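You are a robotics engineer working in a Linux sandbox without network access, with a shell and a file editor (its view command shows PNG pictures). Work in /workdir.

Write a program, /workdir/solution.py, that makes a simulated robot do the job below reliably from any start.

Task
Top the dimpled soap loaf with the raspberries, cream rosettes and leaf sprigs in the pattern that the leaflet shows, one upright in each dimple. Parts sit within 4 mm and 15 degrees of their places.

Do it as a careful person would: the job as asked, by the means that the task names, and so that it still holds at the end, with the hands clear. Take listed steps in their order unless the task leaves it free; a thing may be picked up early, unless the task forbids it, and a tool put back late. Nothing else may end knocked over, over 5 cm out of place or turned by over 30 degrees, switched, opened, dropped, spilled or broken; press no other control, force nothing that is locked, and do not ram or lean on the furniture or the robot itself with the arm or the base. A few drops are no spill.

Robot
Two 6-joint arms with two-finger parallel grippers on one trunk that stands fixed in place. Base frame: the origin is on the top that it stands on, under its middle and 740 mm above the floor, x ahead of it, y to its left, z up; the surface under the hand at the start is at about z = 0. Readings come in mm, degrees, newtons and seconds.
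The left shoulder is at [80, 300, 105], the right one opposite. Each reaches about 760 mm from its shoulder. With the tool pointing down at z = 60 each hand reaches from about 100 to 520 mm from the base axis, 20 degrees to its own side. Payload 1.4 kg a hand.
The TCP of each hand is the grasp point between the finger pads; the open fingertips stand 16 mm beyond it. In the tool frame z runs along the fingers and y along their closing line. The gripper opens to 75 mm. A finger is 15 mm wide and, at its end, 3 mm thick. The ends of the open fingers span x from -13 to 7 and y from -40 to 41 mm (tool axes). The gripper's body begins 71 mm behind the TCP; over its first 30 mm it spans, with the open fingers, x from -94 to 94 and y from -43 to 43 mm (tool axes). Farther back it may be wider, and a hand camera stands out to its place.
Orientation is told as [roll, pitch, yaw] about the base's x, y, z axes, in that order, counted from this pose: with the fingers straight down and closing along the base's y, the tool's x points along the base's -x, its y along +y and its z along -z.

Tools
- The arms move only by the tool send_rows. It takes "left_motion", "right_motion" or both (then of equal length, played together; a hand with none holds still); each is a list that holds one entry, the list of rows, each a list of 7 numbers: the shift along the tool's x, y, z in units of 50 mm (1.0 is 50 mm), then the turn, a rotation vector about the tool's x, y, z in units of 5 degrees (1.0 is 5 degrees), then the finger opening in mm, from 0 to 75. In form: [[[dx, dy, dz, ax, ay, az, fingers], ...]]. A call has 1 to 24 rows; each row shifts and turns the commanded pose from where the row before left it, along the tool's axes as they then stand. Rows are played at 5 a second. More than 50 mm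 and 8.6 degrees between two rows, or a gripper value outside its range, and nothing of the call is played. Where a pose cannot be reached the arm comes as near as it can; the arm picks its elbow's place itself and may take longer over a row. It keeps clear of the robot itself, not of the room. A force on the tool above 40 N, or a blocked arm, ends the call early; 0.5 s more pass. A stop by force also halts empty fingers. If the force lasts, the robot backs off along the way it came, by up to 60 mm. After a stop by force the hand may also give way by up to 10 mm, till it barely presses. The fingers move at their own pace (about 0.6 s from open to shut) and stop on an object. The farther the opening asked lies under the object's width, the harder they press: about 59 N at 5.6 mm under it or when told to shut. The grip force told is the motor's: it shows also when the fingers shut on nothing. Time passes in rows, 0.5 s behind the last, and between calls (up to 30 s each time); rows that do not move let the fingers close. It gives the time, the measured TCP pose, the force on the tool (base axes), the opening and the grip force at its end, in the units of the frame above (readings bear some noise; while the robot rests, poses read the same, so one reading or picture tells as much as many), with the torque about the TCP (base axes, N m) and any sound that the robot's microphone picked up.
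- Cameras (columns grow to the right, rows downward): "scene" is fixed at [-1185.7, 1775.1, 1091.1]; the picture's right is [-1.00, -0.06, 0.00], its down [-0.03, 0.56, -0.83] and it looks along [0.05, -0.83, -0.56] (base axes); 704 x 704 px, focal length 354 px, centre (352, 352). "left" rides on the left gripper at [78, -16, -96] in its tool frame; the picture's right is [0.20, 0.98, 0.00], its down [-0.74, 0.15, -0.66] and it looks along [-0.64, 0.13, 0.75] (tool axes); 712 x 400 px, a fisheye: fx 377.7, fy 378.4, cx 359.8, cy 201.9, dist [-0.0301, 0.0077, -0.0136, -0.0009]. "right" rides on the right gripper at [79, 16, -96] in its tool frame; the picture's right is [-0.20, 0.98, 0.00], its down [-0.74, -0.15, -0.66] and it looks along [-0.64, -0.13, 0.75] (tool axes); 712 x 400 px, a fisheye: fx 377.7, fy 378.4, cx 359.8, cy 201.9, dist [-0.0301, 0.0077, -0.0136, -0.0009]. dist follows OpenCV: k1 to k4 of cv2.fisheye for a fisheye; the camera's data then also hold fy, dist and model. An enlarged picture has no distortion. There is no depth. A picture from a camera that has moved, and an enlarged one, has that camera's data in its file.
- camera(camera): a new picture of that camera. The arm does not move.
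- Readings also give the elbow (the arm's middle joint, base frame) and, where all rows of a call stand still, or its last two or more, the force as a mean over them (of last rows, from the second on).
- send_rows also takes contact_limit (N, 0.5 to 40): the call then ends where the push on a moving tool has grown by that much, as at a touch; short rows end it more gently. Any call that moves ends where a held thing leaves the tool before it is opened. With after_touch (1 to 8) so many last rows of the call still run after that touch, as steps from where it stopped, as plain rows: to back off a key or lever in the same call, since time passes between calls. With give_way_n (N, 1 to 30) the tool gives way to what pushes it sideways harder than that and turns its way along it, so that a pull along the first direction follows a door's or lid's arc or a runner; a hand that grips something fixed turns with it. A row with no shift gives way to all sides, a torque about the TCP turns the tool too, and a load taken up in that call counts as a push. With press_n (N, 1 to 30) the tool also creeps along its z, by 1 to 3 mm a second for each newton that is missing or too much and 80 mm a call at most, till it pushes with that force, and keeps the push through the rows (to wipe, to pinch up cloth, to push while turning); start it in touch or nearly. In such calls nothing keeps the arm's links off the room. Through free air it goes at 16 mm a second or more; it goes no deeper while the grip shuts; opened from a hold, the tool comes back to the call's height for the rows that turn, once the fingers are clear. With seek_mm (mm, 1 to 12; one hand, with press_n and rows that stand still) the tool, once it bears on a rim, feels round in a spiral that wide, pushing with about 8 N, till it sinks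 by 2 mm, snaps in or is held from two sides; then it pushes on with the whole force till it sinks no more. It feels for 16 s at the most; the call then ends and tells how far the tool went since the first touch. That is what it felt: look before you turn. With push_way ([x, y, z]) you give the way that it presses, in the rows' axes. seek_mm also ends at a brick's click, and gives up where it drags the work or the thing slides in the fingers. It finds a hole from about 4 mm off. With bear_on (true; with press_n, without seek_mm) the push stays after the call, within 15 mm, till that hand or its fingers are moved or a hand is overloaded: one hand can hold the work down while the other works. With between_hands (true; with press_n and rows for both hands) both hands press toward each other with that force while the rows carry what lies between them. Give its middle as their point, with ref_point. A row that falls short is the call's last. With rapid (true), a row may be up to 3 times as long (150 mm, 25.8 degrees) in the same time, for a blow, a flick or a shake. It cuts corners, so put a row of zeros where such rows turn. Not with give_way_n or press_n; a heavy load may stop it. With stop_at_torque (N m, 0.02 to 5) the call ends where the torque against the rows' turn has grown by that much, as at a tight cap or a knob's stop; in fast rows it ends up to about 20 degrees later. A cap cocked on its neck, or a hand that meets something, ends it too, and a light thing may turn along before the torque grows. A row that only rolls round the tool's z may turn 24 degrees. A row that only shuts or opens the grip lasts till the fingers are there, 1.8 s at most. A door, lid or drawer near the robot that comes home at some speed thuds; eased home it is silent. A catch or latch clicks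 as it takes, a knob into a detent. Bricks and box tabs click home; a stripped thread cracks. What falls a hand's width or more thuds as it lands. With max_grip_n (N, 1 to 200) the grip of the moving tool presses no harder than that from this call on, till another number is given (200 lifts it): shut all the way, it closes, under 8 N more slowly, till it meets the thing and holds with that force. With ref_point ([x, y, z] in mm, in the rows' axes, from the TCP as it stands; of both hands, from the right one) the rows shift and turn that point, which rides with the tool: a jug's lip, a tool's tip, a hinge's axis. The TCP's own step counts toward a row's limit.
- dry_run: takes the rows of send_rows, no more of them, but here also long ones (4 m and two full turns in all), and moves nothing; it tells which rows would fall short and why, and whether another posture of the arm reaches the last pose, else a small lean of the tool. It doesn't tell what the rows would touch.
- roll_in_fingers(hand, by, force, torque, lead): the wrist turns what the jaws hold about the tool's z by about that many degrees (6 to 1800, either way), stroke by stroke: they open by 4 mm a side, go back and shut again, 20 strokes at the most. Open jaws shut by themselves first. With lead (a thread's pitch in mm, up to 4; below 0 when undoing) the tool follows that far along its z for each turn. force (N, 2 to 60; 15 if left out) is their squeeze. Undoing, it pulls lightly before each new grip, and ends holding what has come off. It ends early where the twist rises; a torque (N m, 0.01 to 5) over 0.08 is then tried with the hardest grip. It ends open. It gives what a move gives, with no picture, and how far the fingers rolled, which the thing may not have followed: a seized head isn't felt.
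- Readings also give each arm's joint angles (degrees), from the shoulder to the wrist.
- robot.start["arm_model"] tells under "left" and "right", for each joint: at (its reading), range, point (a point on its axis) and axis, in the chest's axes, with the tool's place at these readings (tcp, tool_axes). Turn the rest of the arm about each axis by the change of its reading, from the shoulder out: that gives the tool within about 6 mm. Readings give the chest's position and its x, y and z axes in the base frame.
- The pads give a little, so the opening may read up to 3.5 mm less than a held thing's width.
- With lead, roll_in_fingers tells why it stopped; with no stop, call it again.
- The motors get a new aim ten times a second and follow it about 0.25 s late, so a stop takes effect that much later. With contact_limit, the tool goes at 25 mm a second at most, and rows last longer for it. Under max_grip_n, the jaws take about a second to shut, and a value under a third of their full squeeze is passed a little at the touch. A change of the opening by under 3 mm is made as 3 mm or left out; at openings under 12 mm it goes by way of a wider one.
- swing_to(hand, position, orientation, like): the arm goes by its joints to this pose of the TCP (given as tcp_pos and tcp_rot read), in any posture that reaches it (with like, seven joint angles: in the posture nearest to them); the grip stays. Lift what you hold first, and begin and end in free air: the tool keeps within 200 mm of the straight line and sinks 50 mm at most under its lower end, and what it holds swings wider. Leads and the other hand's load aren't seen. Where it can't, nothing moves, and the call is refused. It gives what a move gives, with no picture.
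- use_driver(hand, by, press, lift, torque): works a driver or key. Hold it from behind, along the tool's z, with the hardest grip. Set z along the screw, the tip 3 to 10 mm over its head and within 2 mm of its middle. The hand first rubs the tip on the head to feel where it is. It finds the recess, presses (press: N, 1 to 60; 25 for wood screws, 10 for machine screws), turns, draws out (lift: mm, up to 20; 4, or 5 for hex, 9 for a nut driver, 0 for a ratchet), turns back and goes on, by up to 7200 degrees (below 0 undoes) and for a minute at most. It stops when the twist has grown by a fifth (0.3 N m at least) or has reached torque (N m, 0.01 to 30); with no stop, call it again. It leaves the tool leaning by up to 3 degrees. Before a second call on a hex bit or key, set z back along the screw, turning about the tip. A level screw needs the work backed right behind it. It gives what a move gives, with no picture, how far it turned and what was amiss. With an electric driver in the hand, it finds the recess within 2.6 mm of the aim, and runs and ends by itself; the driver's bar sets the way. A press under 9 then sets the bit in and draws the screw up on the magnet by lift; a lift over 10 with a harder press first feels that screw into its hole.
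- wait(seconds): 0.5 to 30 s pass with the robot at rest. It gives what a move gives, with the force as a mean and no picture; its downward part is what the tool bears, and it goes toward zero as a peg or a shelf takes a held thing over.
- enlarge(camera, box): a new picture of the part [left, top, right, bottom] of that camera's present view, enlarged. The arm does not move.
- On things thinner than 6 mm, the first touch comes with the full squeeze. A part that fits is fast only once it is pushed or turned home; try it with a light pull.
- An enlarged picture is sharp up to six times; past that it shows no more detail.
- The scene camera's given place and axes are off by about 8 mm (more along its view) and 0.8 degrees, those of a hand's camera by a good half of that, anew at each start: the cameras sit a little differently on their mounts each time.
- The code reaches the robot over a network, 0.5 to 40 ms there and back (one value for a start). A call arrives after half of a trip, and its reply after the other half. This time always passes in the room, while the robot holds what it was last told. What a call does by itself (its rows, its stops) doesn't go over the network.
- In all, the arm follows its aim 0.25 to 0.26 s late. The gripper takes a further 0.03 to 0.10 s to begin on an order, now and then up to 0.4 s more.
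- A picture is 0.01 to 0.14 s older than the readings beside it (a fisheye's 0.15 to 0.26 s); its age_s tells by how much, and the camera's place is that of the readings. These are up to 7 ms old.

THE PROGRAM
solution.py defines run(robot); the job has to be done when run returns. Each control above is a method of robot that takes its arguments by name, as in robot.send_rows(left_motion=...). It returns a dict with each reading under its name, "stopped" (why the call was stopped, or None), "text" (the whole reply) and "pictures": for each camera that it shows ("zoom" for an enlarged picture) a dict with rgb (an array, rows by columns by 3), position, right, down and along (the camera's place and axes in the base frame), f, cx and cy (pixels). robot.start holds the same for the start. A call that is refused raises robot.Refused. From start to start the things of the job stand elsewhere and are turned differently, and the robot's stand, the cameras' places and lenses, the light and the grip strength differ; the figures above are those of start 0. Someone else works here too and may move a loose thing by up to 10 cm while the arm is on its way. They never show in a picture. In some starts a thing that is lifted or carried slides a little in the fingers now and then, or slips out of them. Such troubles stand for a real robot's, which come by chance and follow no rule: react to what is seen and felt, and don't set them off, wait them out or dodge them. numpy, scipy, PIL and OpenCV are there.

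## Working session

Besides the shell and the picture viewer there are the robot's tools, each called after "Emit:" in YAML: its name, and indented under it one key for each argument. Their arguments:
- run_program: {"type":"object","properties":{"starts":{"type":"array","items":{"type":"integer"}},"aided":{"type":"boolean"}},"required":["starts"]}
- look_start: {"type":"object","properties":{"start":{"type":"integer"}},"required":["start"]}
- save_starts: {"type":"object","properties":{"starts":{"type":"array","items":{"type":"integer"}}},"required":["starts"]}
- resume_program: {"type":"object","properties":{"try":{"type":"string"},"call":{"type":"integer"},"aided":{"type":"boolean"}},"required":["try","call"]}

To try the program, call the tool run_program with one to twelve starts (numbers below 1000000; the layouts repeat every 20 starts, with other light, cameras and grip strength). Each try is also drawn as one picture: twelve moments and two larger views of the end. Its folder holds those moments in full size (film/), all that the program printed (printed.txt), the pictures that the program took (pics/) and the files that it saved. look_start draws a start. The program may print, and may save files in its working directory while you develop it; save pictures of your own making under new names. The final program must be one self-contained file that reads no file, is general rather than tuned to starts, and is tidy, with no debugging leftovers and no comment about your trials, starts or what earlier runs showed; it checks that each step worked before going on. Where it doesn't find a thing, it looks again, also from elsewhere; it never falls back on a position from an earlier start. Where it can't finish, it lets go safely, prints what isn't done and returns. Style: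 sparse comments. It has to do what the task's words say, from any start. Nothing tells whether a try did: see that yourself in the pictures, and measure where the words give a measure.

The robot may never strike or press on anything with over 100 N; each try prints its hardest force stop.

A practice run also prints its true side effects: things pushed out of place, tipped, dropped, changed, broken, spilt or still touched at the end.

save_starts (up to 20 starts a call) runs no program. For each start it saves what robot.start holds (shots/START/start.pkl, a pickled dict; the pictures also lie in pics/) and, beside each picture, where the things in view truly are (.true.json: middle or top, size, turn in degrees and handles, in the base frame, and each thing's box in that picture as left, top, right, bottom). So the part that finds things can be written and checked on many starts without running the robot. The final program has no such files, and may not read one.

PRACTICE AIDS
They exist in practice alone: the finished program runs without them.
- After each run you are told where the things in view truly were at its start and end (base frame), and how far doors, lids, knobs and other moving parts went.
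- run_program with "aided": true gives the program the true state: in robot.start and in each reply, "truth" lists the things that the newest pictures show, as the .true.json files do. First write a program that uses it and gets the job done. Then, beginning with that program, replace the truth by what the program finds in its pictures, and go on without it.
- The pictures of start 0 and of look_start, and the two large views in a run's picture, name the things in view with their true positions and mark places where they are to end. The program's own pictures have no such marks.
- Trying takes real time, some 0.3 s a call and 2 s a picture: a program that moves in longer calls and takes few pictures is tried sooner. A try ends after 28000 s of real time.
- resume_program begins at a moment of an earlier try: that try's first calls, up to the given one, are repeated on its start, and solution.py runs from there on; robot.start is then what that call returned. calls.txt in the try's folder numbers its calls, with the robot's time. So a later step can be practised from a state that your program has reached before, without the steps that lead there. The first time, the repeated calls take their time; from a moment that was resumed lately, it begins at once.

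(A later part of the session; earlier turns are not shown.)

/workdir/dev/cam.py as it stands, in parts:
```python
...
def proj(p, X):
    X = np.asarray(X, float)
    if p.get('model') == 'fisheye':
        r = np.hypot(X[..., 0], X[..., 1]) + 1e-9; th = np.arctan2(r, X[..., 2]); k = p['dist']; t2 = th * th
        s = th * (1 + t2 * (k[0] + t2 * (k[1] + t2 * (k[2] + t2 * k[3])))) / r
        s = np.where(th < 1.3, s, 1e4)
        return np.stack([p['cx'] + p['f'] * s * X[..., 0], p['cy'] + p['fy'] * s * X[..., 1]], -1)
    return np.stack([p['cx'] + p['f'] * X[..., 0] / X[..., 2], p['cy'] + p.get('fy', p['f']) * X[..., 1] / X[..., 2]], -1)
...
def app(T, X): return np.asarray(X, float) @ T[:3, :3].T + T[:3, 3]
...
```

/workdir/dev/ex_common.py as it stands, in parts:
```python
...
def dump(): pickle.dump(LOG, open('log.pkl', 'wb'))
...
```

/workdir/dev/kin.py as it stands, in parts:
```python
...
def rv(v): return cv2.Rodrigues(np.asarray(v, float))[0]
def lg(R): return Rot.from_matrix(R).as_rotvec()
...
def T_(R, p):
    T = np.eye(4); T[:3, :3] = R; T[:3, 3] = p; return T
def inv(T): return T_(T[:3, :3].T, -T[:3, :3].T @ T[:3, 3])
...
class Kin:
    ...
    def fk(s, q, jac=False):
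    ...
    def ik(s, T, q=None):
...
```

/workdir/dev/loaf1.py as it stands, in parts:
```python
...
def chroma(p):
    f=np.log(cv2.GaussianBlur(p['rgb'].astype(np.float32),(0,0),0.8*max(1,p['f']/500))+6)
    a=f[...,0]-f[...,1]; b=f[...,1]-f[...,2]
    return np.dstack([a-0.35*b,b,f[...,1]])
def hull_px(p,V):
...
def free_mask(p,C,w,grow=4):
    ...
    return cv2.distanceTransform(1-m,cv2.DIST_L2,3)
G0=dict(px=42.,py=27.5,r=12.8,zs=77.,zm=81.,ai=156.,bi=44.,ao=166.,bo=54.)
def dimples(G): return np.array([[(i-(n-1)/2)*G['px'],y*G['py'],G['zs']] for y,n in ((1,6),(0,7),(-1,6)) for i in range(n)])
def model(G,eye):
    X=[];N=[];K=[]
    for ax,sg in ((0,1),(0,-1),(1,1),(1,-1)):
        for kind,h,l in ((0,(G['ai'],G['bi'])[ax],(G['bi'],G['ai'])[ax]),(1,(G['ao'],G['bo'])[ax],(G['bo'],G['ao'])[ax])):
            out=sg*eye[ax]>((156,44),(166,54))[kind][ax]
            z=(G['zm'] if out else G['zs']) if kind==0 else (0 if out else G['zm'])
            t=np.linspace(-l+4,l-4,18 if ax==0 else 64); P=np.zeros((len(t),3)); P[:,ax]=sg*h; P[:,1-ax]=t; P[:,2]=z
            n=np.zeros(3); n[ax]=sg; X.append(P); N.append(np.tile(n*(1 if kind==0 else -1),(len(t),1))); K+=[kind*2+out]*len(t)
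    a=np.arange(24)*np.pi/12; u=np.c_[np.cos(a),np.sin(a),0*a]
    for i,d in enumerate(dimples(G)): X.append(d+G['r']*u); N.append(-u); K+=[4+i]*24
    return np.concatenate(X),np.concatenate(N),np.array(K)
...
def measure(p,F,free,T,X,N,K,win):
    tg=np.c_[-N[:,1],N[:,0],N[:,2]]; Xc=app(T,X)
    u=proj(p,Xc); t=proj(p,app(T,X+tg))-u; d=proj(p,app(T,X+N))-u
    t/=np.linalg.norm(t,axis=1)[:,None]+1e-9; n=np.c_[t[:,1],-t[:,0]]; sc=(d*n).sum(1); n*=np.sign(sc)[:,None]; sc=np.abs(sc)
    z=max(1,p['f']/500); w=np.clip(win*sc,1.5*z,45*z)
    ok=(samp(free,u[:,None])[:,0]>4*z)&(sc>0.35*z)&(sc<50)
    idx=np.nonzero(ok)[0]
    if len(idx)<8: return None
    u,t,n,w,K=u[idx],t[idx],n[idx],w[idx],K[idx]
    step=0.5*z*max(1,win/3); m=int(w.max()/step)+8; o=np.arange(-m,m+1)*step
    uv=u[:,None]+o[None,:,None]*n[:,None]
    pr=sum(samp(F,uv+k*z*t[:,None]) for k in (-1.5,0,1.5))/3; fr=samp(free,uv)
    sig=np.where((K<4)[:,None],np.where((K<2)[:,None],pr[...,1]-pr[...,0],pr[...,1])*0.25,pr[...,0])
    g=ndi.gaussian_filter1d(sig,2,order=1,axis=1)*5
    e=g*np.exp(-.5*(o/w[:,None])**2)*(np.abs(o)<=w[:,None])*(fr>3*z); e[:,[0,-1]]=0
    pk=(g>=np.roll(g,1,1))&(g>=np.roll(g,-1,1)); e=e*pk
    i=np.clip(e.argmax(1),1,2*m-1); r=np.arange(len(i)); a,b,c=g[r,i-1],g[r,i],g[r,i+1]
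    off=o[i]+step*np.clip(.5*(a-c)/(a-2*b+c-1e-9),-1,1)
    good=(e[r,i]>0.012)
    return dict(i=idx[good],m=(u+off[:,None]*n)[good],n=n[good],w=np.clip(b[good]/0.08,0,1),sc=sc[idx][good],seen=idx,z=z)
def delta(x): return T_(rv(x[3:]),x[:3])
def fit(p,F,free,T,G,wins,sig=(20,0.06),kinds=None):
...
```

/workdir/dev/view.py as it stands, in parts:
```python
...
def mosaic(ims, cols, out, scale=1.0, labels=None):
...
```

View /workdir/pics/v.png

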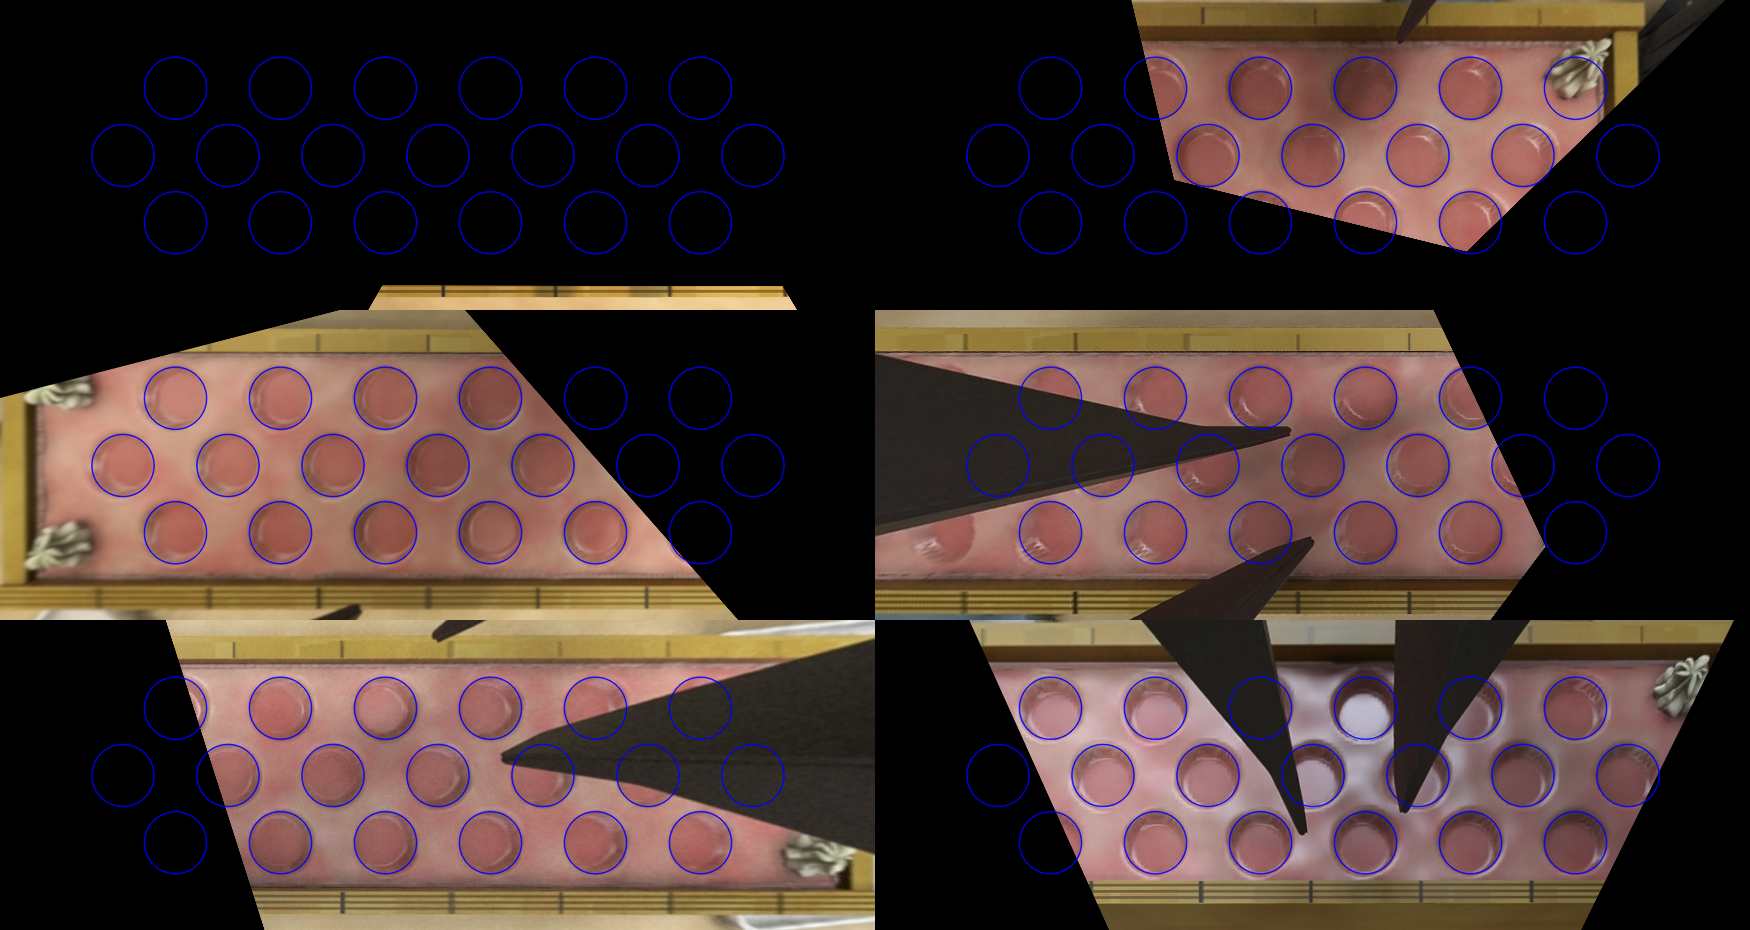

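```bash
cd /workdir/dev; cat > t3.py <<'EOF'
from loaf1 import *; from view import *
from scipy.optimize import least_squares
import sys
np.set_printoptions(precision=2,suppress=True,linewidth=170)
G,D=pickle.load(open('D2.pkl','rb'))
def grav(k,q):
    T,Jm,P=k.fk(q,True); A=Jm[3:].T
    cs=[(1,1.5,(P[1]+P[2])/2),(2,1.0,(P[2]+P[3])/2),(3,0.45,(P[3]+P[4])/2),(4,0.4,(P[4]+P[5])/2),(5,0.7,app(T,[0,0,-100]))]
    return np.array([sum(m*9.81e-3*-np.cross(A[j],c-P[j])[2] for i,m,c in cs if i>=j) for j in range(6)])
for s in (0,1,2,7):
  st=pickle.load(open(f'../shots/{s}/start.pkl','rb'))
  for side in ('left','right'):
    k=Kin(st,side); E=[d for d in D if d['s']==s and d['side']==side and d['M'] and d['M']['qd']>0.3 and (d['M']['K']>=4).sum()>90 and d['tag']!='loafz']
    if len(E)<8: continue
    for d in E:
        d['q']=np.radians(np.array(d['rd'][side+'_joint angles'])[J]); d['tau']=grav(k,d['q']); d['dq']=k.ik(d['cmd'],d['q'])[0]-k.ik(d['Tr'],d['q'])[0]
    def errs(x,mode):
        out=[]
        for d in E:
            dq=np.radians(x[:6])
            if mode>=1: dq=dq+np.radians(x[15:21])*d['tau']
            if mode>=2: dq=dq+np.radians(x[21:27])*np.tanh(np.degrees(d['dq'])/0.1)
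            T=k.fk(d['q']+dq)@inv(k.fk(d['q']))@d['Tr']
            C=d['C']@delta(np.r_[x[6:9],np.radians(x[9:12])])
            TL=d['TL']@delta([x[12],x[13],0,0,0,np.radians(x[14])])
            A=inv(TL)@T; B=inv(d['M']['T'])@inv(C)
            e=np.r_[B[:3,3]-A[:3,3],np.degrees(lg(B[:3,:3]@A[:3,:3].T))]; e[0]=(e[0]+21)%42-21
            e[:3]=TL[:3,:3]@e[:3]; e[3:]=TL[:3,:3]@e[3:]
            out.append(e)
        return np.array(out)
    e=errs(np.zeros(27),0); print('==',s,side,len(E),'raw median',np.median(e,0),'mad',1.48*np.median(np.abs(e-np.median(e,0)),0))
    for mode in (0,1,2):
        sg=np.r_[[3]*6,[.5]*3,[.4]*3,.4,.4,.3,[1]*6,[.5]*6]
        x=least_squares(lambda x:np.r_[(errs(x,mode)/[.5,.5,.5,.2,.2,.2]).ravel(),x/sg],np.zeros(27),loss='soft_l1',max_nfev=25).x
        e=errs(x,mode); print(mode,'res',1.48*np.median(np.abs(e),0),'off',x[:6],'C',x[6:12],'' if mode<1 else x[15:21],'' if mode<2 else x[21:])
EOF
time python3 t3.py
```

```text
== 0 left 18 raw median [ -9.5  -13.37   0.3   -1.49  -0.96  -1.26] mad [1.82 1.5  1.03 0.29 0.33 0.43]
0 res [0.74 0.65 1.23 0.21 0.43 0.44] off [ 2.81  1.02 -1.15 -1.84  0.78 -3.63] C [ 0.37  0.43 -1.48  0.17  0.02 -1.51]  
1 res [0.64 0.53 0.64 0.2  0.41 0.47] off [ 2.59 -0.51 -0.71 -2.21  0.39 -3.35] C [ 0.3   1.1  -0.31  0.4   0.01 -1.  ] [-0.    0.12  0.04  0.39 -0.39 -0.  ] 
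2 res [0.67 0.99 0.86 0.16 0.34 0.38] off [ 2.76 -0.38 -0.44 -2.12  0.46 -3.24] C [ 0.31  1.   -0.21  0.35  0.02 -1.05] [-0.    0.11 -0.04  0.55 -0.14  0.  ] [-0.27  0.09  0.13  0.01  0.02  0.03]
== 0 right 9 raw median [ 4.28 -2.87  2.42 -2.49 -1.53  2.22] mad [1.18 1.49 0.95 0.31 0.15 0.35]
0 res [0.63 1.14 0.97 0.78 0.28 0.27] off [ 0.4   0.46 -1.62  1.53  0.88 -2.78] C [-0.28  0.16 -0.2   1.51 -0.91  0.04]  
1 res [0.51 0.62 0.4  0.73 0.33 0.27] off [ 0.28 -0.37 -2.49  1.19  0.92 -2.54] C [-0.15  0.24  0.11  1.68 -0.55 -0.07] [ 0.    0.09  0.19  0.98 -0.86 -0.01] 
2 res [0.53 1.   0.49 0.5  0.24 0.25] off [ 0.39 -0.62 -1.5   0.75  1.   -2.43] C [-0.09  0.3   0.15  1.96 -0.31 -0.1 ] [ 0.    0.08  0.05  1.97 -0.55 -0.01] [-0.17  0.18  0.18  0.2  -0.05 -0.07]
== 1 left 23 raw median [-3.56 -0.58  1.11  0.27  0.58  2.5 ] mad [0.91 0.8  1.69 0.44 0.68 0.21]
0 res [0.54 0.52 1.28 0.54 0.68 0.16] off [ 0.51  0.72 -1.17  1.31  0.36  1.71] C [ 0.22 -0.07 -0.33 -0.02  0.16 -0.33]  
1 res [0.65 0.53 0.73 0.32 0.58 0.18] off [ 0.44 -1.07 -1.43  0.76  0.26  2.  ] C [ 0.14 -0.19 -0.09  0.21  0.29 -0.06] [ 0.    0.18  0.14  0.75 -0.23 -0.01] 
2 res [0.56 0.35 0.58 0.34 0.65 0.28] off [ 0.37 -0.88 -1.1   0.97  0.38  2.02] C [ 0.16 -0.22 -0.19  0.13  0.19 -0.14] [-0.    0.17  0.06  0.49 -0.14 -0.  ] [-0.21  0.    0.06 -0.07 -0.14  0.01]
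== 1 right 20 raw median [-5.49  0.1   5.03  0.73  1.25 -3.49] mad [1.04 1.76 0.99 0.33 1.1  0.33]
0 res [0.58 1.01 1.03 0.6  0.87 0.23] off [-0.8   0.17 -1.16  1.27 -1.61  5.41] C [ 0.26  0.03 -0.66 -0.26  0.02 -1.84]  
1 res [0.47 0.76 0.89 0.61 0.52 0.22] off [-0.74 -1.8  -0.32  0.61 -1.64  5.28] C [ 0.29  0.06 -0.06  0.25  0.02 -1.79] [-0.    0.13  0.02  0.57 -0.03 -0.  ] 
2 res [0.82 0.7  0.9  0.55 0.57 0.16] off [-0.7  -1.69 -0.41  0.77 -1.64  4.92] C [ 0.37  0.2   0.04  0.14  0.07 -1.69] [-0.    0.12  0.03  0.38  0.11  0.  ] [-0.08  0.07  0.02 -0.02 -0.17  0.01]
== 2 left 22 raw median [ 3.5   6.22  3.81  2.78  0.34 -0.84] mad [1.75 0.49 0.8  0.4  0.49 0.39]
0 res [0.63 0.99 0.75 0.19 0.24 0.42] off [-0.45  0.51 -1.16  1.86  1.9  -0.74] C [-0.36  1.64 -0.18  0.68 -0.41  0.38]  
1 res [0.67 0.85 0.47 0.18 0.31 0.4 ] off [-0.65  0.86 -8.79  2.19  1.97 -1.01] C [-0.39  1.24  0.06  0.59 -0.62  0.34] [-0.   -0.01  1.41 -1.1  -0.81  0.02] 
2 res [0.57 0.86 0.47 0.22 0.29 0.18] off [-0.59  0.83 -9.    2.18  1.94 -1.08] C [-0.35  0.94 -0.03  0.66 -0.56  0.3 ] [ 0.    0.    1.44 -1.08 -0.8  -0.  ] [-0.13  0.03  0.01  0.   -0.07 -0.27]
== 2 right 16 raw median [  7.95 -11.58  -0.78  -4.17   0.38   1.31] mad [0.83 0.69 2.61 0.12 0.76 0.25]
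0 res [0.66 0.93 1.24 0.15 0.19 0.3 ] off [-1.57  0.43 -0.7   3.41  0.99 -1.27] C [ 0.3   0.33  0.52  0.85  0.27 -0.69]  
1 res [0.81 0.78 1.39 0.14 0.18 0.28] off [-1.29  1.82 -7.28  3.62  1.35 -1.68] C [ 0.25  0.31  0.72  1.09  0.43 -0.28] [-0.   -0.07  1.04 -0.13  0.48  0.01] 
2 res [0.7  0.25 1.02 0.21 0.19 0.28] off [-1.23  1.47 -9.85  3.79  1.22 -1.31] C [ 0.14  0.41  0.44  0.87  0.07 -0.28] [ 0.   -0.03  1.55 -0.83  0.03 -0.  ] [-0.18 -0.03  0.08  0.16 -0.09 -0.09]
== 7 left 17 raw median [ 1.79  1.14  3.43  1.64 -1.67 -1.76] mad [0.88 0.72 0.44 0.31 0.32 0.1 ]
0 res [0.84 0.59 0.5  0.11 0.22 0.27] off [ 0.67  0.26 -1.14  0.98  1.72 -1.84] C [-0.17  0.62 -0.06  0.66 -0.28  0.11]  
1 res [0.69 0.62 0.51 0.12 0.21 0.26] off [ 0.6  -0.2  -1.7   0.88  1.59 -1.81] C [-0.25  1.32  0.27  0.75 -0.24  0.23] [-0.    0.05  0.15  0.06 -0.79 -0.01] 
2 res [0.36 0.32 0.46 0.14 0.18 0.09] off [ 0.62 -0.21 -1.7   0.86  1.6  -1.78] C [-0.19  1.49  0.24  0.78 -0.14  0.22] [ 0.    0.06  0.16 -0.03 -0.33 -0.01] [-0.16 -0.04 -0.01 -0.05  0.04 -0.1 ]
== 7 right 24 raw median [-0.57 -7.56  1.88 -1.12  1.6  -4.67] mad [0.97 1.38 1.26 0.44 0.35 0.28]
0 res [0.8  1.25 0.5  0.44 0.19 0.23] off [-0.98  0.28 -0.54  2.3  -0.37  4.38] C [ 0.07  0.13 -1.31 -0.16  0.07 -0.01]  
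1 res [0.74 0.78 0.34 0.18 0.27 0.23] off [-1.   -1.9  -1.42  1.58 -0.43  4.87] C [ 0.24  0.37 -0.15  0.3   0.   -0.5 ] [-0.    0.15  0.37  0.25  0.13 -0.01] 
2 res [0.58 0.57 0.44 0.23 0.23 0.2 ] off [-0.97 -1.85 -0.86  1.64 -0.4   4.95] C [ 0.27  0.38  0.03  0.25  0.04 -0.5 ] [-0.    0.14  0.25  0.38  0.13 -0.03] [-0.12  0.04  0.03 -0.05  0.04 -0.07]
real	0m46.274s
user	0m45.949s
sys	0m0.157s
```

```bash
cd /workdir/dev; cat > t4.py <<'EOF'
from loaf1 import *; from view import *
np.set_printoptions(precision=2,suppress=True,linewidth=170)
G,D=pickle.load(open('D2.pkl','rb')); G.update(py=27.,r=12.45,zs=80.,zm=87.,ai=158.,bi=46.,ao=165.,bo=54.)
R=[]
for s in (0,1,2,7):
  for side in ('left','right'):
    E=[d for d in D if d['s']==s and d['side']==side]
    g=[d for d in E if d['M'] and d['M']['qd']>0.3 and (d['M']['K']>=4).sum()>90]
    def off(d):
        B=d['TL']@inv(d['M']['T'])@inv(d['C']); return B[:3,3]-d['Tr'][:3,3], lg(d['Tr'][:3,:3].T@B[:3,:3])
    o=np.median([off(d)[0] for d in g],0); w=np.median([off(d)[1] for d in g],0)
    for d in E:
        T=T_(d['Tr'][:3,:3]@rv(w),d['Tr'][:3,3]+o); p=d['p']
        d['M']=fit(p,chroma(p),free_mask(p,d['C'],d['rd'][side+'_grip_width']),inv(T@d['C'])@d['TL'],G,(6,4,3,2,1.5,1.5),sig=(5,0.03))
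pickle.dump((G,D),open('D3.pkl','wb'))
from collections import defaultdict
for zoom in (0,1):
  acc=defaultdict(list); ang=defaultdict(list)
  for d in D:
    M=d['M']
    if not M or M['qd']<0.3 or (d['tag']=='loafz')!=zoom: continue
    rm=-M['r']*M['z']/M['sc']; eye=inv(M['T'])[:3,3]
    for x,k,r,w in zip(M['X'],M['K'],rm,M['w']):
        if k<4:
            wall=('+x' if x[0]>0 else '-x') if abs(abs(x[0])-G['ai' if k<2 else 'ao'])<.01 else ('+y' if x[1]>0 else '-y')
            acc[int(k),wall].append(r)
        else:
            c=dimples(G)[k-4]; v=(c-eye); a=np.degrees(np.arccos(np.clip((x-c)[:2]@v[:2]/G['r']/np.linalg.norm(v[:2]),-1,1)))
            ang[int(np.degrees(np.arctan2(np.linalg.norm(v[:2]),-v[2]))>55),min(5,int(a//30))].append((r,w))
  print('zoom',zoom)
  for k in sorted(acc): print(k,len(acc[k]),np.percentile(acc[k],[25,50,75]),end='; ')
  print()
  for k in sorted(ang): a=np.array(ang[k]); print(k,len(a),np.percentile(a[:,0],[25,50,75]),a[:,1].mean().round(2),end='; ')
  print()
for i,d in enumerate(D):
    if d['tag']=='loafz' and d['M'] and D[i-1]['M'] and d['M']['qd']>.3:
        A=inv(d['M']['T'])@inv(d['C']); B=inv(D[i-1]['M']['T'])@inv(d['C']); e=inv(A)@B; R.append(np.r_[e[:3,3],np.degrees(lg(e[:3,:3]))])
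print(np.mean(R,0),np.std(R,0))
EOF
python3 t4.py; sed -i "s/D2.pkl/D3.pkl/; s/for mode in (0,1,2)/for mode in (1,2)/" t3.py; python3 t3.py | cut -c1-175
```

```text
zoom 0
(0, '+x') 648 [-0.02  0.21  0.96]; (0, '+y') 4244 [-0.02  0.17  0.52]; (0, '-x') 583 [0.17 0.85 1.67]; (0, '-y') 3714 [-0.02  0.14  0.4 ]; (1, '+x') 148 [-0.08 -0.01  0.07]; (1, '+y') 1097 [-0.26 -0.12 -0.  ]; (1, '-x') 93 [-0.12  0.02  0.25]; (1, '-y') 2697 [-0.25 -0.09  0.04]; (2, '+x') 738 [-0.11  0.23  0.88]; (2, '+y') 3381 [-0.1   0.26  0.92]; (2, '-x') 587 [0.01 0.81 1.72]; (2, '-y') 3087 [-0.06  0.37  1.05]; (3, '+x') 10 [-1.06 -0.    0.09]; (3, '+y') 504 [-0.19 -0.01  0.14]; (3, '-x') 26 [-0.08  0.09  0.21]; (3, '-y') 1190 [-0.09  0.1   0.27]; 
(0, 0) 5360 [-0.24  0.23  0.71] 0.71; (0, 1) 4932 [-0.41  0.11  0.62] 0.69; (0, 2) 4972 [-0.29  0.14  0.6 ] 0.69; (0, 3) 5464 [-0.25  0.13  0.53] 0.8; (0, 4) 5298 [-0.31 -0.01  0.26] 0.9; (0, 5) 5096 [-0.42 -0.11  0.15] 0.92; (1, 0) 725 [-0.36  0.56  1.51] 0.66; (1, 1) 748 [-0.35  0.54  1.29] 0.76; (1, 2) 903 [-0.08  0.47  1.03] 0.78; (1, 3) 1428 [-0.17  0.24  0.68] 0.84; (1, 4) 1695 [-0.52 -0.1   0.26] 0.92; (1, 5) 1779 [-0.65 -0.01  0.51] 0.92; 
zoom 1
(0, '+x') 15 [0.46 2.51 2.63]; (0, '+y') 572 [-0.04  0.07  0.4 ]; (0, '-x') 3 [0.36 1.19 1.34]; (0, '-y') 524 [-0.05  0.07  0.19]; (1, '+x') 13 [0.01 0.03 0.07]; (1, '+y') 165 [-0.47 -0.25 -0.14]; (1, '-x') 65 [0.13 0.32 0.52]; (1, '-y') 202 [-0.21 -0.14 -0.08]; (2, '+x') 21 [0.19 0.78 2.15]; (2, '+y') 381 [-0.07  0.12  0.51]; (2, '-x') 12 [0.05 0.82 1.16]; (2, '-y') 398 [-0.04  0.15  0.47]; (3, '+y') 69 [-0.11 -0.01  0.16]; (3, '-x') 34 [-0.12  0.03  0.12]; (3, '-y') 144 [-0.02  0.03  0.11]; 
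(0, 0) 709 [-0.58 -0.11  0.42] 0.66; (0, 1) 712 [-0.67 -0.19  0.27] 0.58; (0, 2) 755 [-0.46 -0.08  0.27] 0.6; (0, 3) 777 [-0.38 -0.05  0.27] 0.73; (0, 4) 788 [-0.35 -0.06  0.16] 0.87; (0, 5) 786 [-0.39 -0.13  0.08] 0.92; (1, 0) 124 [-0.33  0.54  1.17] 0.64; (1, 1) 136 [-0.51  0.1   0.87] 0.61; (1, 2) 214 [-0.22  0.18  0.54] 0.62; (1, 3) 266 [-0.19  0.11  0.35] 0.8; (1, 4) 270 [-0.5  -0.1   0.21] 0.97; (1, 5) 262 [-0.45  0.05  0.47] 0.97; 
[-0.06  0.4  -0.27  0.25 -0.07  0.02] [0.46 0.46 0.89 0.45 0.56 0.23]
== 0 left 21 raw median [ -9.35 -11.91   0.86  -1.52  -1.03  -1.24] mad [1.11 2.02 1.18 0.41 0.31 0.39]
1 res [0.78 0.92 0.47 0.4  0.53 0.42] off [ 2.24  1.36  0.18 -1.24 -0.26 -2.83] C [ 0.14  0.84 -1.41 -0.42  0.05 -0.14] [-0.   -0.02 -0.31  0.65 -1.84  0.02] 
2 res [0.91 0.81 0.57 0.38 0.53 0.42] off [ 2.31  1.34  0.72 -1.23 -0.24 -2.84] C [ 0.22  0.65 -1.57 -0.41  0.13 -0.21] [ 0.   -0.01 -0.43  0.74 -1.01  0.02] [-0.05  0.    0.0
== 0 right 13 raw median [ 4.48 -3.22  2.06 -2.47 -1.43  2.1 ] mad [1.03 1.38 0.19 0.24 0.5  0.31]
1 res [0.4  0.35 0.44 0.14 0.06 0.34] off [-0.34 -0.77  2.08  0.24  0.72 -1.98] C [ 0.24  5.11  0.38  2.29  0.   -0.97] [-0.    0.07 -0.42  0.59 -0.05 -0.04] 
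2 res [0.43 0.34 0.38 0.13 0.07 0.42] off [-0.23 -1.06  1.37  0.09  0.59 -1.95] C [ 0.32  5.6   0.51  2.39  0.11 -1.05] [ 0.    0.09 -0.24  0.75 -0.25 -0.04] [-0.2  -0.04 -0. 
== 1 left 24 raw median [-3.09  0.24  1.49 -0.19  0.52  2.15] mad [0.88 0.59 1.61 0.16 0.58 0.14]
1 res [0.67 0.49 0.55 0.36 0.58 0.15] off [ 0.12 -1.61 -0.12  0.23 -0.2   2.09] C [-0.1   0.23  0.33  0.19  0.21  0.35] [-0.    0.17  0.02  0.85 -0.94  0.  ] 
2 res [0.39 0.38 0.53 0.38 0.66 0.11] off [ 0.14 -1.44 -0.03  0.37  0.05  2.16] C [-0.04  0.17  0.19  0.18  0.2   0.18] [ 0.    0.16 -0.01  0.77 -0.79  0.01] [-0.19 -0.01  0.0
== 1 right 17 raw median [-5.46 -0.15  5.49 -0.06  1.15 -3.52] mad [0.81 1.73 0.79 0.77 0.95 0.13]
1 res [0.78 0.58 0.67 0.55 1.03 0.2 ] off [ 0.12 -1.06  1.8   0.96 -0.54  4.  ] C [ 0.02  0.53 -0.06  0.55 -0.41 -0.16] [-0.    0.07 -0.48  0.69  0.35 -0.02] 
2 res [0.6  0.52 0.63 0.53 0.93 0.12] off [ 0.06 -1.3   1.63  0.85 -0.62  4.03] C [ 0.12  1.09  0.01  0.57 -0.32 -0.35] [ 0.    0.08 -0.4   0.58  0.36 -0.02] [-0.1   0.01  0.0
== 2 left 22 raw median [ 4.16  6.3   3.75  2.72  0.39 -1.  ] mad [1.57 0.61 0.55 0.5  0.57 0.55]
1 res [0.41 0.75 0.61 0.18 0.09 0.4 ] off [-1.04  0.46 -6.2   1.79  1.58 -0.49] C [-0.63  3.55  0.3   0.84 -0.68  0.93] [-0.   -0.04  1.02 -0.54 -2.18  0.04] 
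2 res [0.29 0.7  0.65 0.18 0.12 0.19] off [-0.97  0.5  -7.23  1.9   1.52 -0.38] C [-0.6   2.96  0.39  0.89 -0.58  0.91] [ 0.   -0.04  1.19 -0.51 -2.21  0.02] [-0.13 -0.07 -0.0
== 2 right 12 raw median [  8.2  -12.71   1.02  -4.32   0.48   1.24] mad [1.16 1.23 1.03 0.09 0.24 0.13]
1 res [0.87 1.04 0.52 0.14 0.23 0.12] off [-1.23  2.65 -1.95  4.53  1.54 -2.39] C [0.04 0.38 0.07 0.39 0.38 0.12] [ 0.   -0.09 -0.15  0.58 -0.22  0.01] 
2 res [0.3  0.55 0.45 0.14 0.21 0.12] off [-1.18  2.52 -2.49  4.49  1.57 -2.14] C [-0.    0.49  0.11  0.38  0.29  0.2 ] [-0.   -0.08 -0.03  0.67 -0.13  0.01] [-0.15 -0.02  0. 
== 7 left 20 raw median [ 1.9   1.88  4.34  1.54 -1.61 -1.78] mad [0.8  0.81 0.44 0.52 0.68 0.21]
1 res [0.62 0.71 0.6  0.32 0.31 0.31] off [ 0.19  0.35 -0.29  0.98  1.43 -1.48] C [-0.45  0.59 -0.12  0.68 -0.6   0.68] [ 0.   -0.02 -0.19  0.91 -1.19 -0.  ] 
2 res [0.47 0.63 0.54 0.25 0.31 0.23] off [ 0.28  0.49  0.1   1.04  1.38 -1.58] C [-0.39  0.47 -0.17  0.64 -0.46  0.58] [ 0.   -0.03 -0.29  0.8  -1.1  -0.01] [-0.09  0.02  0.0
== 7 right 24 raw median [-0.35 -8.16  2.25 -1.    2.14 -4.6 ] mad [1.36 1.63 0.82 0.15 0.79 0.37]
1 res [0.7  0.66 0.28 0.22 0.58 0.32] off [-1.22 -0.49  1.23  2.13 -0.81  4.18] C [ 0.09  0.1  -0.36  0.03  0.07 -0.06] [ 0.    0.04 -0.29  0.66  0.13 -0.03] 
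2 res [0.54 0.44 0.28 0.29 0.42 0.22] off [-1.2  -0.41  1.9   2.25 -0.73  4.17] C [ 0.12  0.02 -0.2  -0.08  0.19 -0.03] [ 0.    0.04 -0.43  0.8   0.08 -0.04] [-0.13  0.01  0. 
```

```bash
cd /workdir/dev; python3 - <<'EOF'
import re
s=open('loaf1.py').read()
s=s.replace("return np.dstack([a-0.35*b,b,f[...,1]])","g=cv2.GaussianBlur(p['rgb'].astype(np.float32),(0,0),0.6*max(1,p['f']/500))\n    return np.dstack([a-0.35*b,b,g[...,1],g[...,2]])")
s=s.replace("    g=ndi.gaussian_filter1d(sig,2,order=1,axis=1)*5\n","""    g=ndi.gaussian_filter1d(sig,2,order=1,axis=1)*5
    if win<=2.5:
        lum=np.where((K<4)[:,None],-pr[...,3]*0.4,-pr[...,2]*DG); lum=lum/np.abs(lum[:,m-4:m+5]).mean(1,keepdims=True).clip(1)*np.where(K<4,0.4,DG)[:,None]
        gl=ndi.gaussian_filter1d(lum,1.5,order=1,axis=1)*5
        g=np.where((K<4)[:,None],gl*(ndi.maximum_filter1d(g,5,axis=1)>0.02),gl+DS*g)
""")
s=s.replace("G0=dict(","import os\nDG=float(os.environ.get('DG',.5)); DS=float(os.environ.get('DS',.5))\nG0=dict(")
open('loaf1.py','w').write(s)
s=open('t4.py').read().replace("(6,4,3,2,1.5,1.5)","(6,4,3,2.5,2.5,2,2,1.5,1.5)").replace("for zoom in (0,1)","for zoom in (0,)")
open('t4.py','w').write(s)
EOF
for c in "0.001 1" "1 0" "0.5 0.5"; do set -- $c; echo "DG=$1 DS=$2"; DG=$1 DS=$2 python3 t4.py | sed 's/  */ /g'; done
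```

```text
DG=0.001 DS=1
zoom 0
(0, '+x') 950 [-0.15 0.1 0.37]; (0, '+y') 4909 [-0.18 0.01 0.13]; (0, '-x') 1207 [-0.03 0.25 0.93]; (0, '-y') 3878 [-0.19 0.01 0.17]; (1, '+x') 147 [-0.18 -0.05 0.12]; (1, '+y') 1047 [-0.46 -0.22 -0.04]; (1, '-x') 92 [-0.15 0.07 0.47]; (1, '-y') 2683 [-0.09 0.03 0.16]; (2, '+x') 729 [-0.43 0.04 0.43]; (2, '+y') 3112 [-0.19 0.16 0.76]; (2, '-x') 618 [-0.58 0.53 1.73]; (2, '-y') 3350 [-0.06 0.16 0.79]; (3, '+x') 9 [-0.49 -0.16 -0.01]; (3, '+y') 419 [-0.03 0.09 0.2 ]; (3, '-x') 21 [-0.15 -0.06 0.03]; (3, '-y') 912 [-0.11 0.06 0.2 ]; 
(0, 0) 5471 [-0.37 0.1 0.62] 0.7; (0, 1) 4923 [-0.5 0.04 0.55] 0.69; (0, 2) 5029 [-0.33 0.13 0.61] 0.69; (0, 3) 5535 [-0.19 0.12 0.5 ] 0.81; (0, 4) 5393 [-0.29 -0. 0.25] 0.9; (0, 5) 5151 [-0.32 -0.07 0.18] 0.91; (1, 0) 693 [-0.24 0.64 1.39] 0.66; (1, 1) 741 [-0.26 0.52 1.17] 0.75; (1, 2) 920 [-0.03 0.48 0.98] 0.79; (1, 3) 1400 [-0.08 0.24 0.66] 0.86; (1, 4) 1717 [-0.35 -0. 0.38] 0.92; (1, 5) 1790 [-0.35 0.15 0.64] 0.92; 
[-0.03 0.36 -0.38 0.16 -0.06 -0.03] [0.46 0.52 0.81 0.37 0.56 0.18]
DG=1 DS=0
zoom 0
(0, '+x') 964 [-0.09 0.16 0.58]; (0, '+y') 4863 [-0.21 -0.01 0.16]; (0, '-x') 1272 [-0.04 0.27 1.21]; (0, '-y') 4066 [-0.19 0.01 0.17]; (1, '+x') 147 [-0.36 -0.19 -0.04]; (1, '+y') 1099 [-0.5 -0.23 -0. ]; (1, '-x') 93 [-0.91 -0.04 0.43]; (1, '-y') 2680 [-0.14 0.01 0.17]; (2, '+x') 763 [-0.44 0.03 0.4 ]; (2, '+y') 3158 [-0.16 0.22 0.8 ]; (2, '-x') 674 [-0.25 0.66 1.51]; (2, '-y') 3439 [-0.02 0.23 0.83]; (3, '+x') 10 [-0.69 0.02 0.12]; (3, '+y') 406 [0.03 0.16 0.27]; (3, '-x') 24 [-0.1 -0.02 0.03]; (3, '-y') 907 [-0.19 0.02 0.18]; 
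(0, 0) 5923 [-0.73 -0.29 0.14] 0.99; (0, 1) 5582 [-0.77 -0.35 0.04] 0.98; (0, 2) 5618 [-0.66 -0.33 -0.06] 0.98; (0, 3) 5753 [-0.54 -0.28 -0.05] 0.99; (0, 4) 5645 [-0.52 -0.24 0.01] 0.99; (0, 5) 5460 [-0.5 -0.2 0.07] 0.99; (1, 0) 1327 [-0.77 0.12 1.06] 0.97; (1, 1) 1230 [-0.74 -0.2 0.35] 0.98; (1, 2) 1366 [-0.5 -0.19 0.09] 0.97; (1, 3) 1598 [-0.34 -0.07 0.18] 0.98; (1, 4) 1744 [-0.45 -0.14 0.18] 0.99; (1, 5) 1820 [-0.48 -0.01 0.39] 0.99; 
[-0.03 0.21 -0.31 0.02 -0.01 -0.07] [0.55 0.48 0.8 0.35 0.3 0.13]
DG=0.5 DS=0.5
zoom 0
(0, '+x') 955 [-0.09 0.17 0.55]; (0, '+y') 4891 [-0.21 -0.01 0.14]; (0, '-x') 1258 [0. 0.32 1.28]; (0, '-y') 3992 [-0.2 0.01 0.18]; (1, '+x') 145 [-0.32 -0.18 -0.02]; (1, '+y') 1055 [-0.57 -0.28 -0.04]; (1, '-x') 91 [-0.4 -0.06 0.5 ]; (1, '-y') 2684 [-0.13 0.01 0.17]; (2, '+x') 753 [-0.48 0.02 0.43]; (2, '+y') 3141 [-0.17 0.21 0.8 ]; (2, '-x') 625 [-0.32 0.66 1.48]; (2, '-y') 3381 [-0.03 0.22 0.84]; (3, '+x') 10 [-0.71 0.01 0.12]; (3, '+y') 410 [0.03 0.15 0.27]; (3, '-x') 21 [-0.08 0.01 0.06]; (3, '-y') 914 [-0.16 0.04 0.19]; 
(0, 0) 5885 [-0.68 -0.23 0.2 ] 0.97; (0, 1) 5463 [-0.72 -0.31 0.1 ] 0.95; (0, 2) 5583 [-0.6 -0.27 0.01] 0.94; (0, 3) 5762 [-0.46 -0.21 0.01] 0.97; (0, 4) 5641 [-0.45 -0.19 0.05] 0.98; (0, 5) 5406 [-0.45 -0.17 0.09] 0.98; (1, 0) 1217 [-0.64 0.14 1.11] 0.92; (1, 1) 1137 [-0.64 -0.07 0.51] 0.96; (1, 2) 1305 [-0.41 -0.07 0.23] 0.96; (1, 3) 1567 [-0.29 -0.01 0.26] 0.97; (1, 4) 1734 [-0.43 -0.09 0.22] 0.99; (1, 5) 1812 [-0.43 0.04 0.47] 0.98; 
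[-0.02 0.25 -0.31 0.06 -0.01 -0.04] [0.51 0.42 0.73 0.3 0.3 0.16]
```

```bash
cd /workdir/dev; cat > t5.py <<'EOF'
from loaf1 import *; from view import *
G,D=pickle.load(open('D3.pkl','rb'))
sel=[d for d in D if d['tag']=='loaf' and d['M'] and d['M']['qd']>.3 and (d['M']['K']>=4).sum()>150]
ims=[]
for d in sel[5::21][:4]:
    p=d['p']; M=d['M']; im=cv2.resize(p['rgb'][:280],None,fx=1.4,fy=1.4,interpolation=cv2.INTER_CUBIC)
    for m,n,r,k in zip(M['m'],M['n'],M['r'],M['K']):
        a=(m+n*r)*1.4-.5; b=(m+n*r-n*r*6)*1.4-.5
        cv2.line(im,tuple((a*16).astype(int)),tuple((b*16).astype(int)),(0,0,255) if r<0 else (0,255,0),1,cv2.LINE_AA,4)
    ims.append(im)
mosaic(ims,2,'../pics/v.png')
EOF
python3 t5.py
```

```text
(no output)
```

View /workdir/pics/v.png

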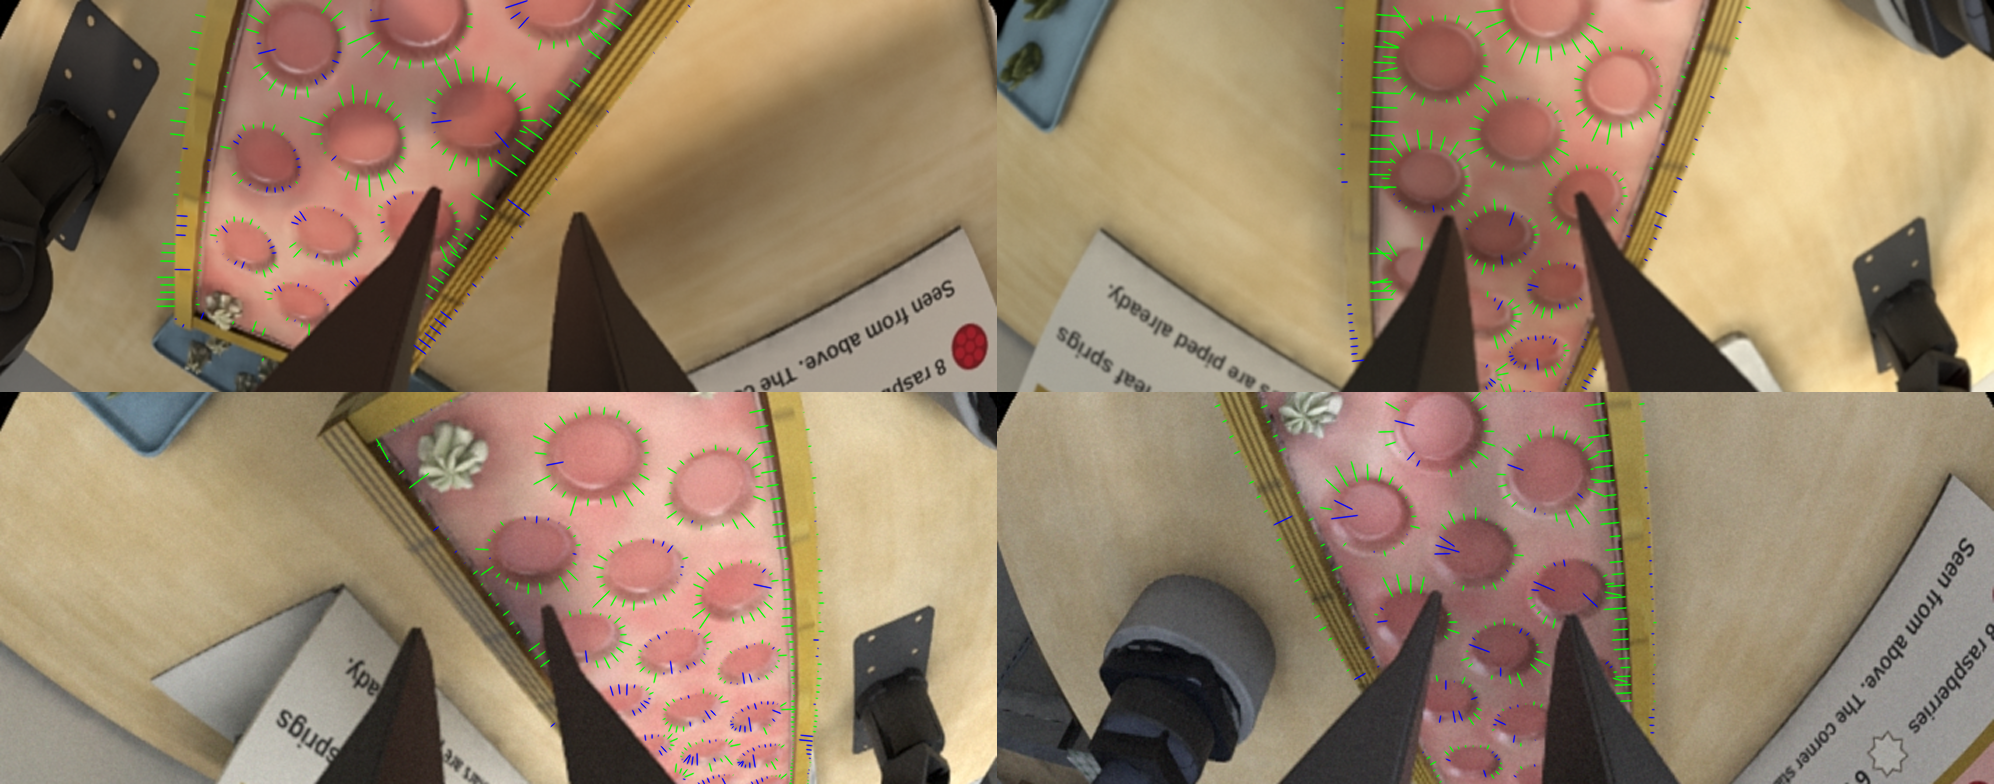

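```bash
cd /workdir/dev; python3 - <<'EOF'
s=open('loaf1.py').read()
s=s.replace("g=np.where((K<4)[:,None],gl*(ndi.maximum_filter1d(g,5,axis=1)>0.02),gl+DS*g)","g=np.where((K==0)[:,None],g,np.where((K<4)[:,None],gl*(ndi.maximum_filter1d(g,5,axis=1)>0.02),gl+DS*g))")
s=s.replace("    return dict(i=idx[good]","    off=off-z*BIAS[np.minimum(K,4)]\n    return dict(i=idx[good]").replace("import os\n","import os\nBIAS=np.zeros(5)\n")
s=s.replace("z=(G['zm'] if out else G['zs']) if","z=(G['zm'] if out else G.get('zw',G['zs'])) if")
s=s.replace("X.append(d+G['r']*u);","v=(d-eye)/np.linalg.norm(d-eye); X.append(d+(G['r']+G.get('e',0)*(u@v)[:,None]**2)*u);")
open('loaf1.py','w').write(s)
EOF
cat > t2.py <<'EOF'
from loaf1 import *; from view import *
np.set_printoptions(precision=2,suppress=True,linewidth=150)
G,D=pickle.load(open('D3.pkl','rb')); G.update(zw=79.5,e=0.,r=12.8)
keys=['py','r','e','zs','zw','ai','bi','ao','bo','zm']; cams=[(s,x) for s in (0,1,2,7) for x in ('left','right')]; nk=len(keys); ng=nk+5+8
for d in D: d['F']=chroma(d['p']).astype(np.float16); d['free']=free_mask(d['p'],d['C'],d['rd'][d['side']+'_grip_width']).astype(np.float16)
for it in range(10):
    A=np.zeros((ng,ng)); b=np.zeros(ng); sc=[]
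    for d in D:
        if d['M'] is None: continue
        p=d['p']; F=d['F'].astype(np.float32); fr=d['free'].astype(np.float32)
        M=fit(p,F,fr,d['M']['T'],G,(2.5,2.5,2.5))
        if not M: continue
        d['M']=M; sc.append((M['qe'],M['qd']))
        if M['qd']<0.3 or (M['K']>=4).sum()<120: continue
        eye=inv(M['T'])[:3,3]; ci=cams.index((d['s'],d['side']))
        def f(x):
            g=dict(G)
            for k,v in zip(keys,x[6:]): g[k]+=v
            pp=dict(p); k=1+x[6+nk+5+ci]/100; pp['f']=p['f']*k; pp['fy']=p.get('fy',p['f'])*k
            return ((proj(pp,app(delta(x[:6])@M['T'],model(g,eye)[0][M['i']]))-M['m'])*M['n']).sum(1)/M['z']+x[6+nk:][np.minimum(M['K'],4)]
        n=6+ng; r=f(np.zeros(n)); Jm=np.stack([(f(e*1e-4)-r)/1e-4 for e in np.eye(n)],1)
        w=M['w']/(1+(r/1.5)**2)**2; H=(Jm.T*w)@Jm; g=(Jm.T*w)@r; Hi=np.linalg.inv(H[:6,:6])
        A+=H[6:,6:]-H[6:,:6]@Hi@H[:6,6:]; b+=g[6:]-H[6:,:6]@Hi@g[:6]
    n=nk+5; dx=-np.linalg.solve(A[:n,:n]+np.eye(n),b[:n])*1.4
    for k,v in zip(keys,dx): G[k]=round(G[k]+float(v),2)
    BIAS+=dx[nk:]
    if it%3==0: print(G,BIAS,np.mean(sc,0),'f%',-np.linalg.solve(A+np.eye(ng),b)[n:])
for d in D: del d['F'],d['free']
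pickle.dump((G,D),open('D4.pkl','wb')); R=[]
for i,d in enumerate(D):
    if d['tag']=='loafz' and d['M'] and D[i-1]['M'] and d['M']['qd']>.3:
        A=inv(d['M']['T'])@inv(d['C']); B=inv(D[i-1]['M']['T'])@inv(d['C']); e=inv(A)@B; R.append(np.r_[e[:3,3],np.degrees(lg(e[:3,:3]))])
print(np.median(R,0),1.48*np.median(np.abs(R),0))
EOF
time python3 t2.py; sed -i "s/D3.pkl/D4.pkl/; s/for mode in (1,2)/for mode in (2,)/" t3.py; python3 t3.py | grep -v ^== | sed 's/  */ /g'
```

```text
{'px': 42.0, 'py': 26.99, 'r': 12.98, 'zs': 79.51, 'zm': 86.05, 'ai': 157.47, 'bi': 45.47, 'ao': 165.54, 'bo': 54.1, 'zw': 80.38, 'e': 0.19} [0.56 0.78 0.34 0.74 0.46] [0.48 0.7 ] f% [-0.1  -0.08  0.08 -0.5  -0.41 -0.27 -0.47 -0.08]
{'px': 42.0, 'py': 27.0, 'r': 13.05, 'zs': 78.7, 'zm': 84.75, 'ai': 157.18, 'bi': 45.06, 'ao': 165.88, 'bo': 54.37, 'zw': 79.83, 'e': 0.25} [1.14 1.09 0.66 1.29 0.59] [0.74 0.74] f% [-0.41  0.03 -0.   -0.24 -0.31  0.07 -0.43 -0.09]
{'px': 42.0, 'py': 27.0, 'r': 13.07, 'zs': 78.33, 'zm': 84.34, 'ai': 157.19, 'bi': 45.06, 'ao': 165.94, 'bo': 54.43, 'zw': 79.45, 'e': 0.26} [1.18 0.98 0.67 1.16 0.62] [0.74 0.75] f% [-0.41  0.05 -0.02 -0.27 -0.35  0.16 -0.43 -0.13]
{'px': 42.0, 'py': 27.0, 'r': 13.07, 'zs': 78.11, 'zm': 84.11, 'ai': 157.2, 'bi': 45.06, 'ao': 165.95, 'bo': 54.44, 'zw': 79.22, 'e': 0.26} [1.18 0.96 0.67 1.07 0.61] [0.74 0.75] f% [-0.39  0.05 -0.01 -0.28 -0.36  0.16 -0.44 -0.13]
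[-0.14  0.2  -0.28  0.03  0.07 -0.06] [0.35 0.36 0.62 0.21 0.21 0.16]
2 res [0.45 0.21 0.55 0.21 0.1 0.26] off [ 2.13 -0.52 0.63 -2.41 -0.62 -2.29] C [ 0.05 0.43 -0.06 0.04 0.24 0.1 ] [-0. 0.11 -0.13 0.57 0.49 0.02] [-0.01 -0.04 0.07 0.05 -0.05 -0.07]
2 res [0.7 0.34 0.48 0.19 0.27 0.12] off [ 0.68 -0.01 1.02 0.84 1.63 -2.16] C [-0.16 -0.32 -1.76 0.19 -0.15 0.07] [-0. 0.08 -0.34 0.92 -0.62 -0.01] [-0.27 -0.06 0.02 0.04 -0.32 -0.05]
2 res [0.25 0.25 0.44 0.11 0.07 0.08] off [ 0.09 -0.98 -0.61 0.12 -0.08 2.14] C [-0.13 0.01 -0.1 -0. 0.14 0.45] [ 0. 0.15 0.13 0.41 -0.61 0. ] [-0.17 -0.02 0.04 -0.01 -0.16 -0.08]
2 res [0.33 0.38 0.66 0.14 0.19 0.14] off [-0.15 -1.03 -1.16 0.66 -0.83 4.01] C [ 0.1 -0.12 -0.17 -0.01 -0.05 -0.23] [ 0. 0.08 0.19 -0.04 -0.13 -0.01] [-0.12 0. 0.01 -0.02 -0.08 -0.03]
2 res [0.33 0.36 0.27 0.14 0.07 0.22] off [ 0.53 -0.54 -6.86 1.64 2.38 -0.42] C [-0.15 -0.04 -0.61 0.39 -0.15 0.17] [ 0. 0.11 1.25 -0.38 -0.53 0. ] [-0.18 -0.03 -0.01 -0.01 -0.06 -0.17]
2 res [0.59 0.48 0.59 0.1 0.07 0.13] off [-1.13 1.46 -4.44 3.32 1.57 -1.86] C [ 0.03 0.15 -0.5 0.44 0.25 0.08] [ 0. -0.01 0.59 0.85 0.13 0.04] [-0.15 -0.05 -0.06 -0.02 -0.07 -0.02]
2 res [0.23 0.41 0.6 0.28 0.37 0.2 ] off [ 0.31 -0.04 -1.34 0.71 1.33 -1.43] C [-0.36 0.53 0. 0.58 -0.29 0.75] [-0. 0.03 0.12 0.35 -0.49 0.01] [-0.09 0.03 -0. -0.06 0.02 -0.1 ]
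2 res [0.73 0.37 0.25 0.17 0.3 0.18] off [-0.83 -0.73 -0.67 1.57 -0.01 4.92] C [ 0.28 -0.36 -0.07 -0.24 0.2 -0.35] [ 0. 0.06 0.19 0.62 -0.88 -0.03] [-0.09 -0.02 -0.05 -0.05 0.01 -0.06]
real	0m58.069s
user	0m57.531s
sys	0m0.708s
```

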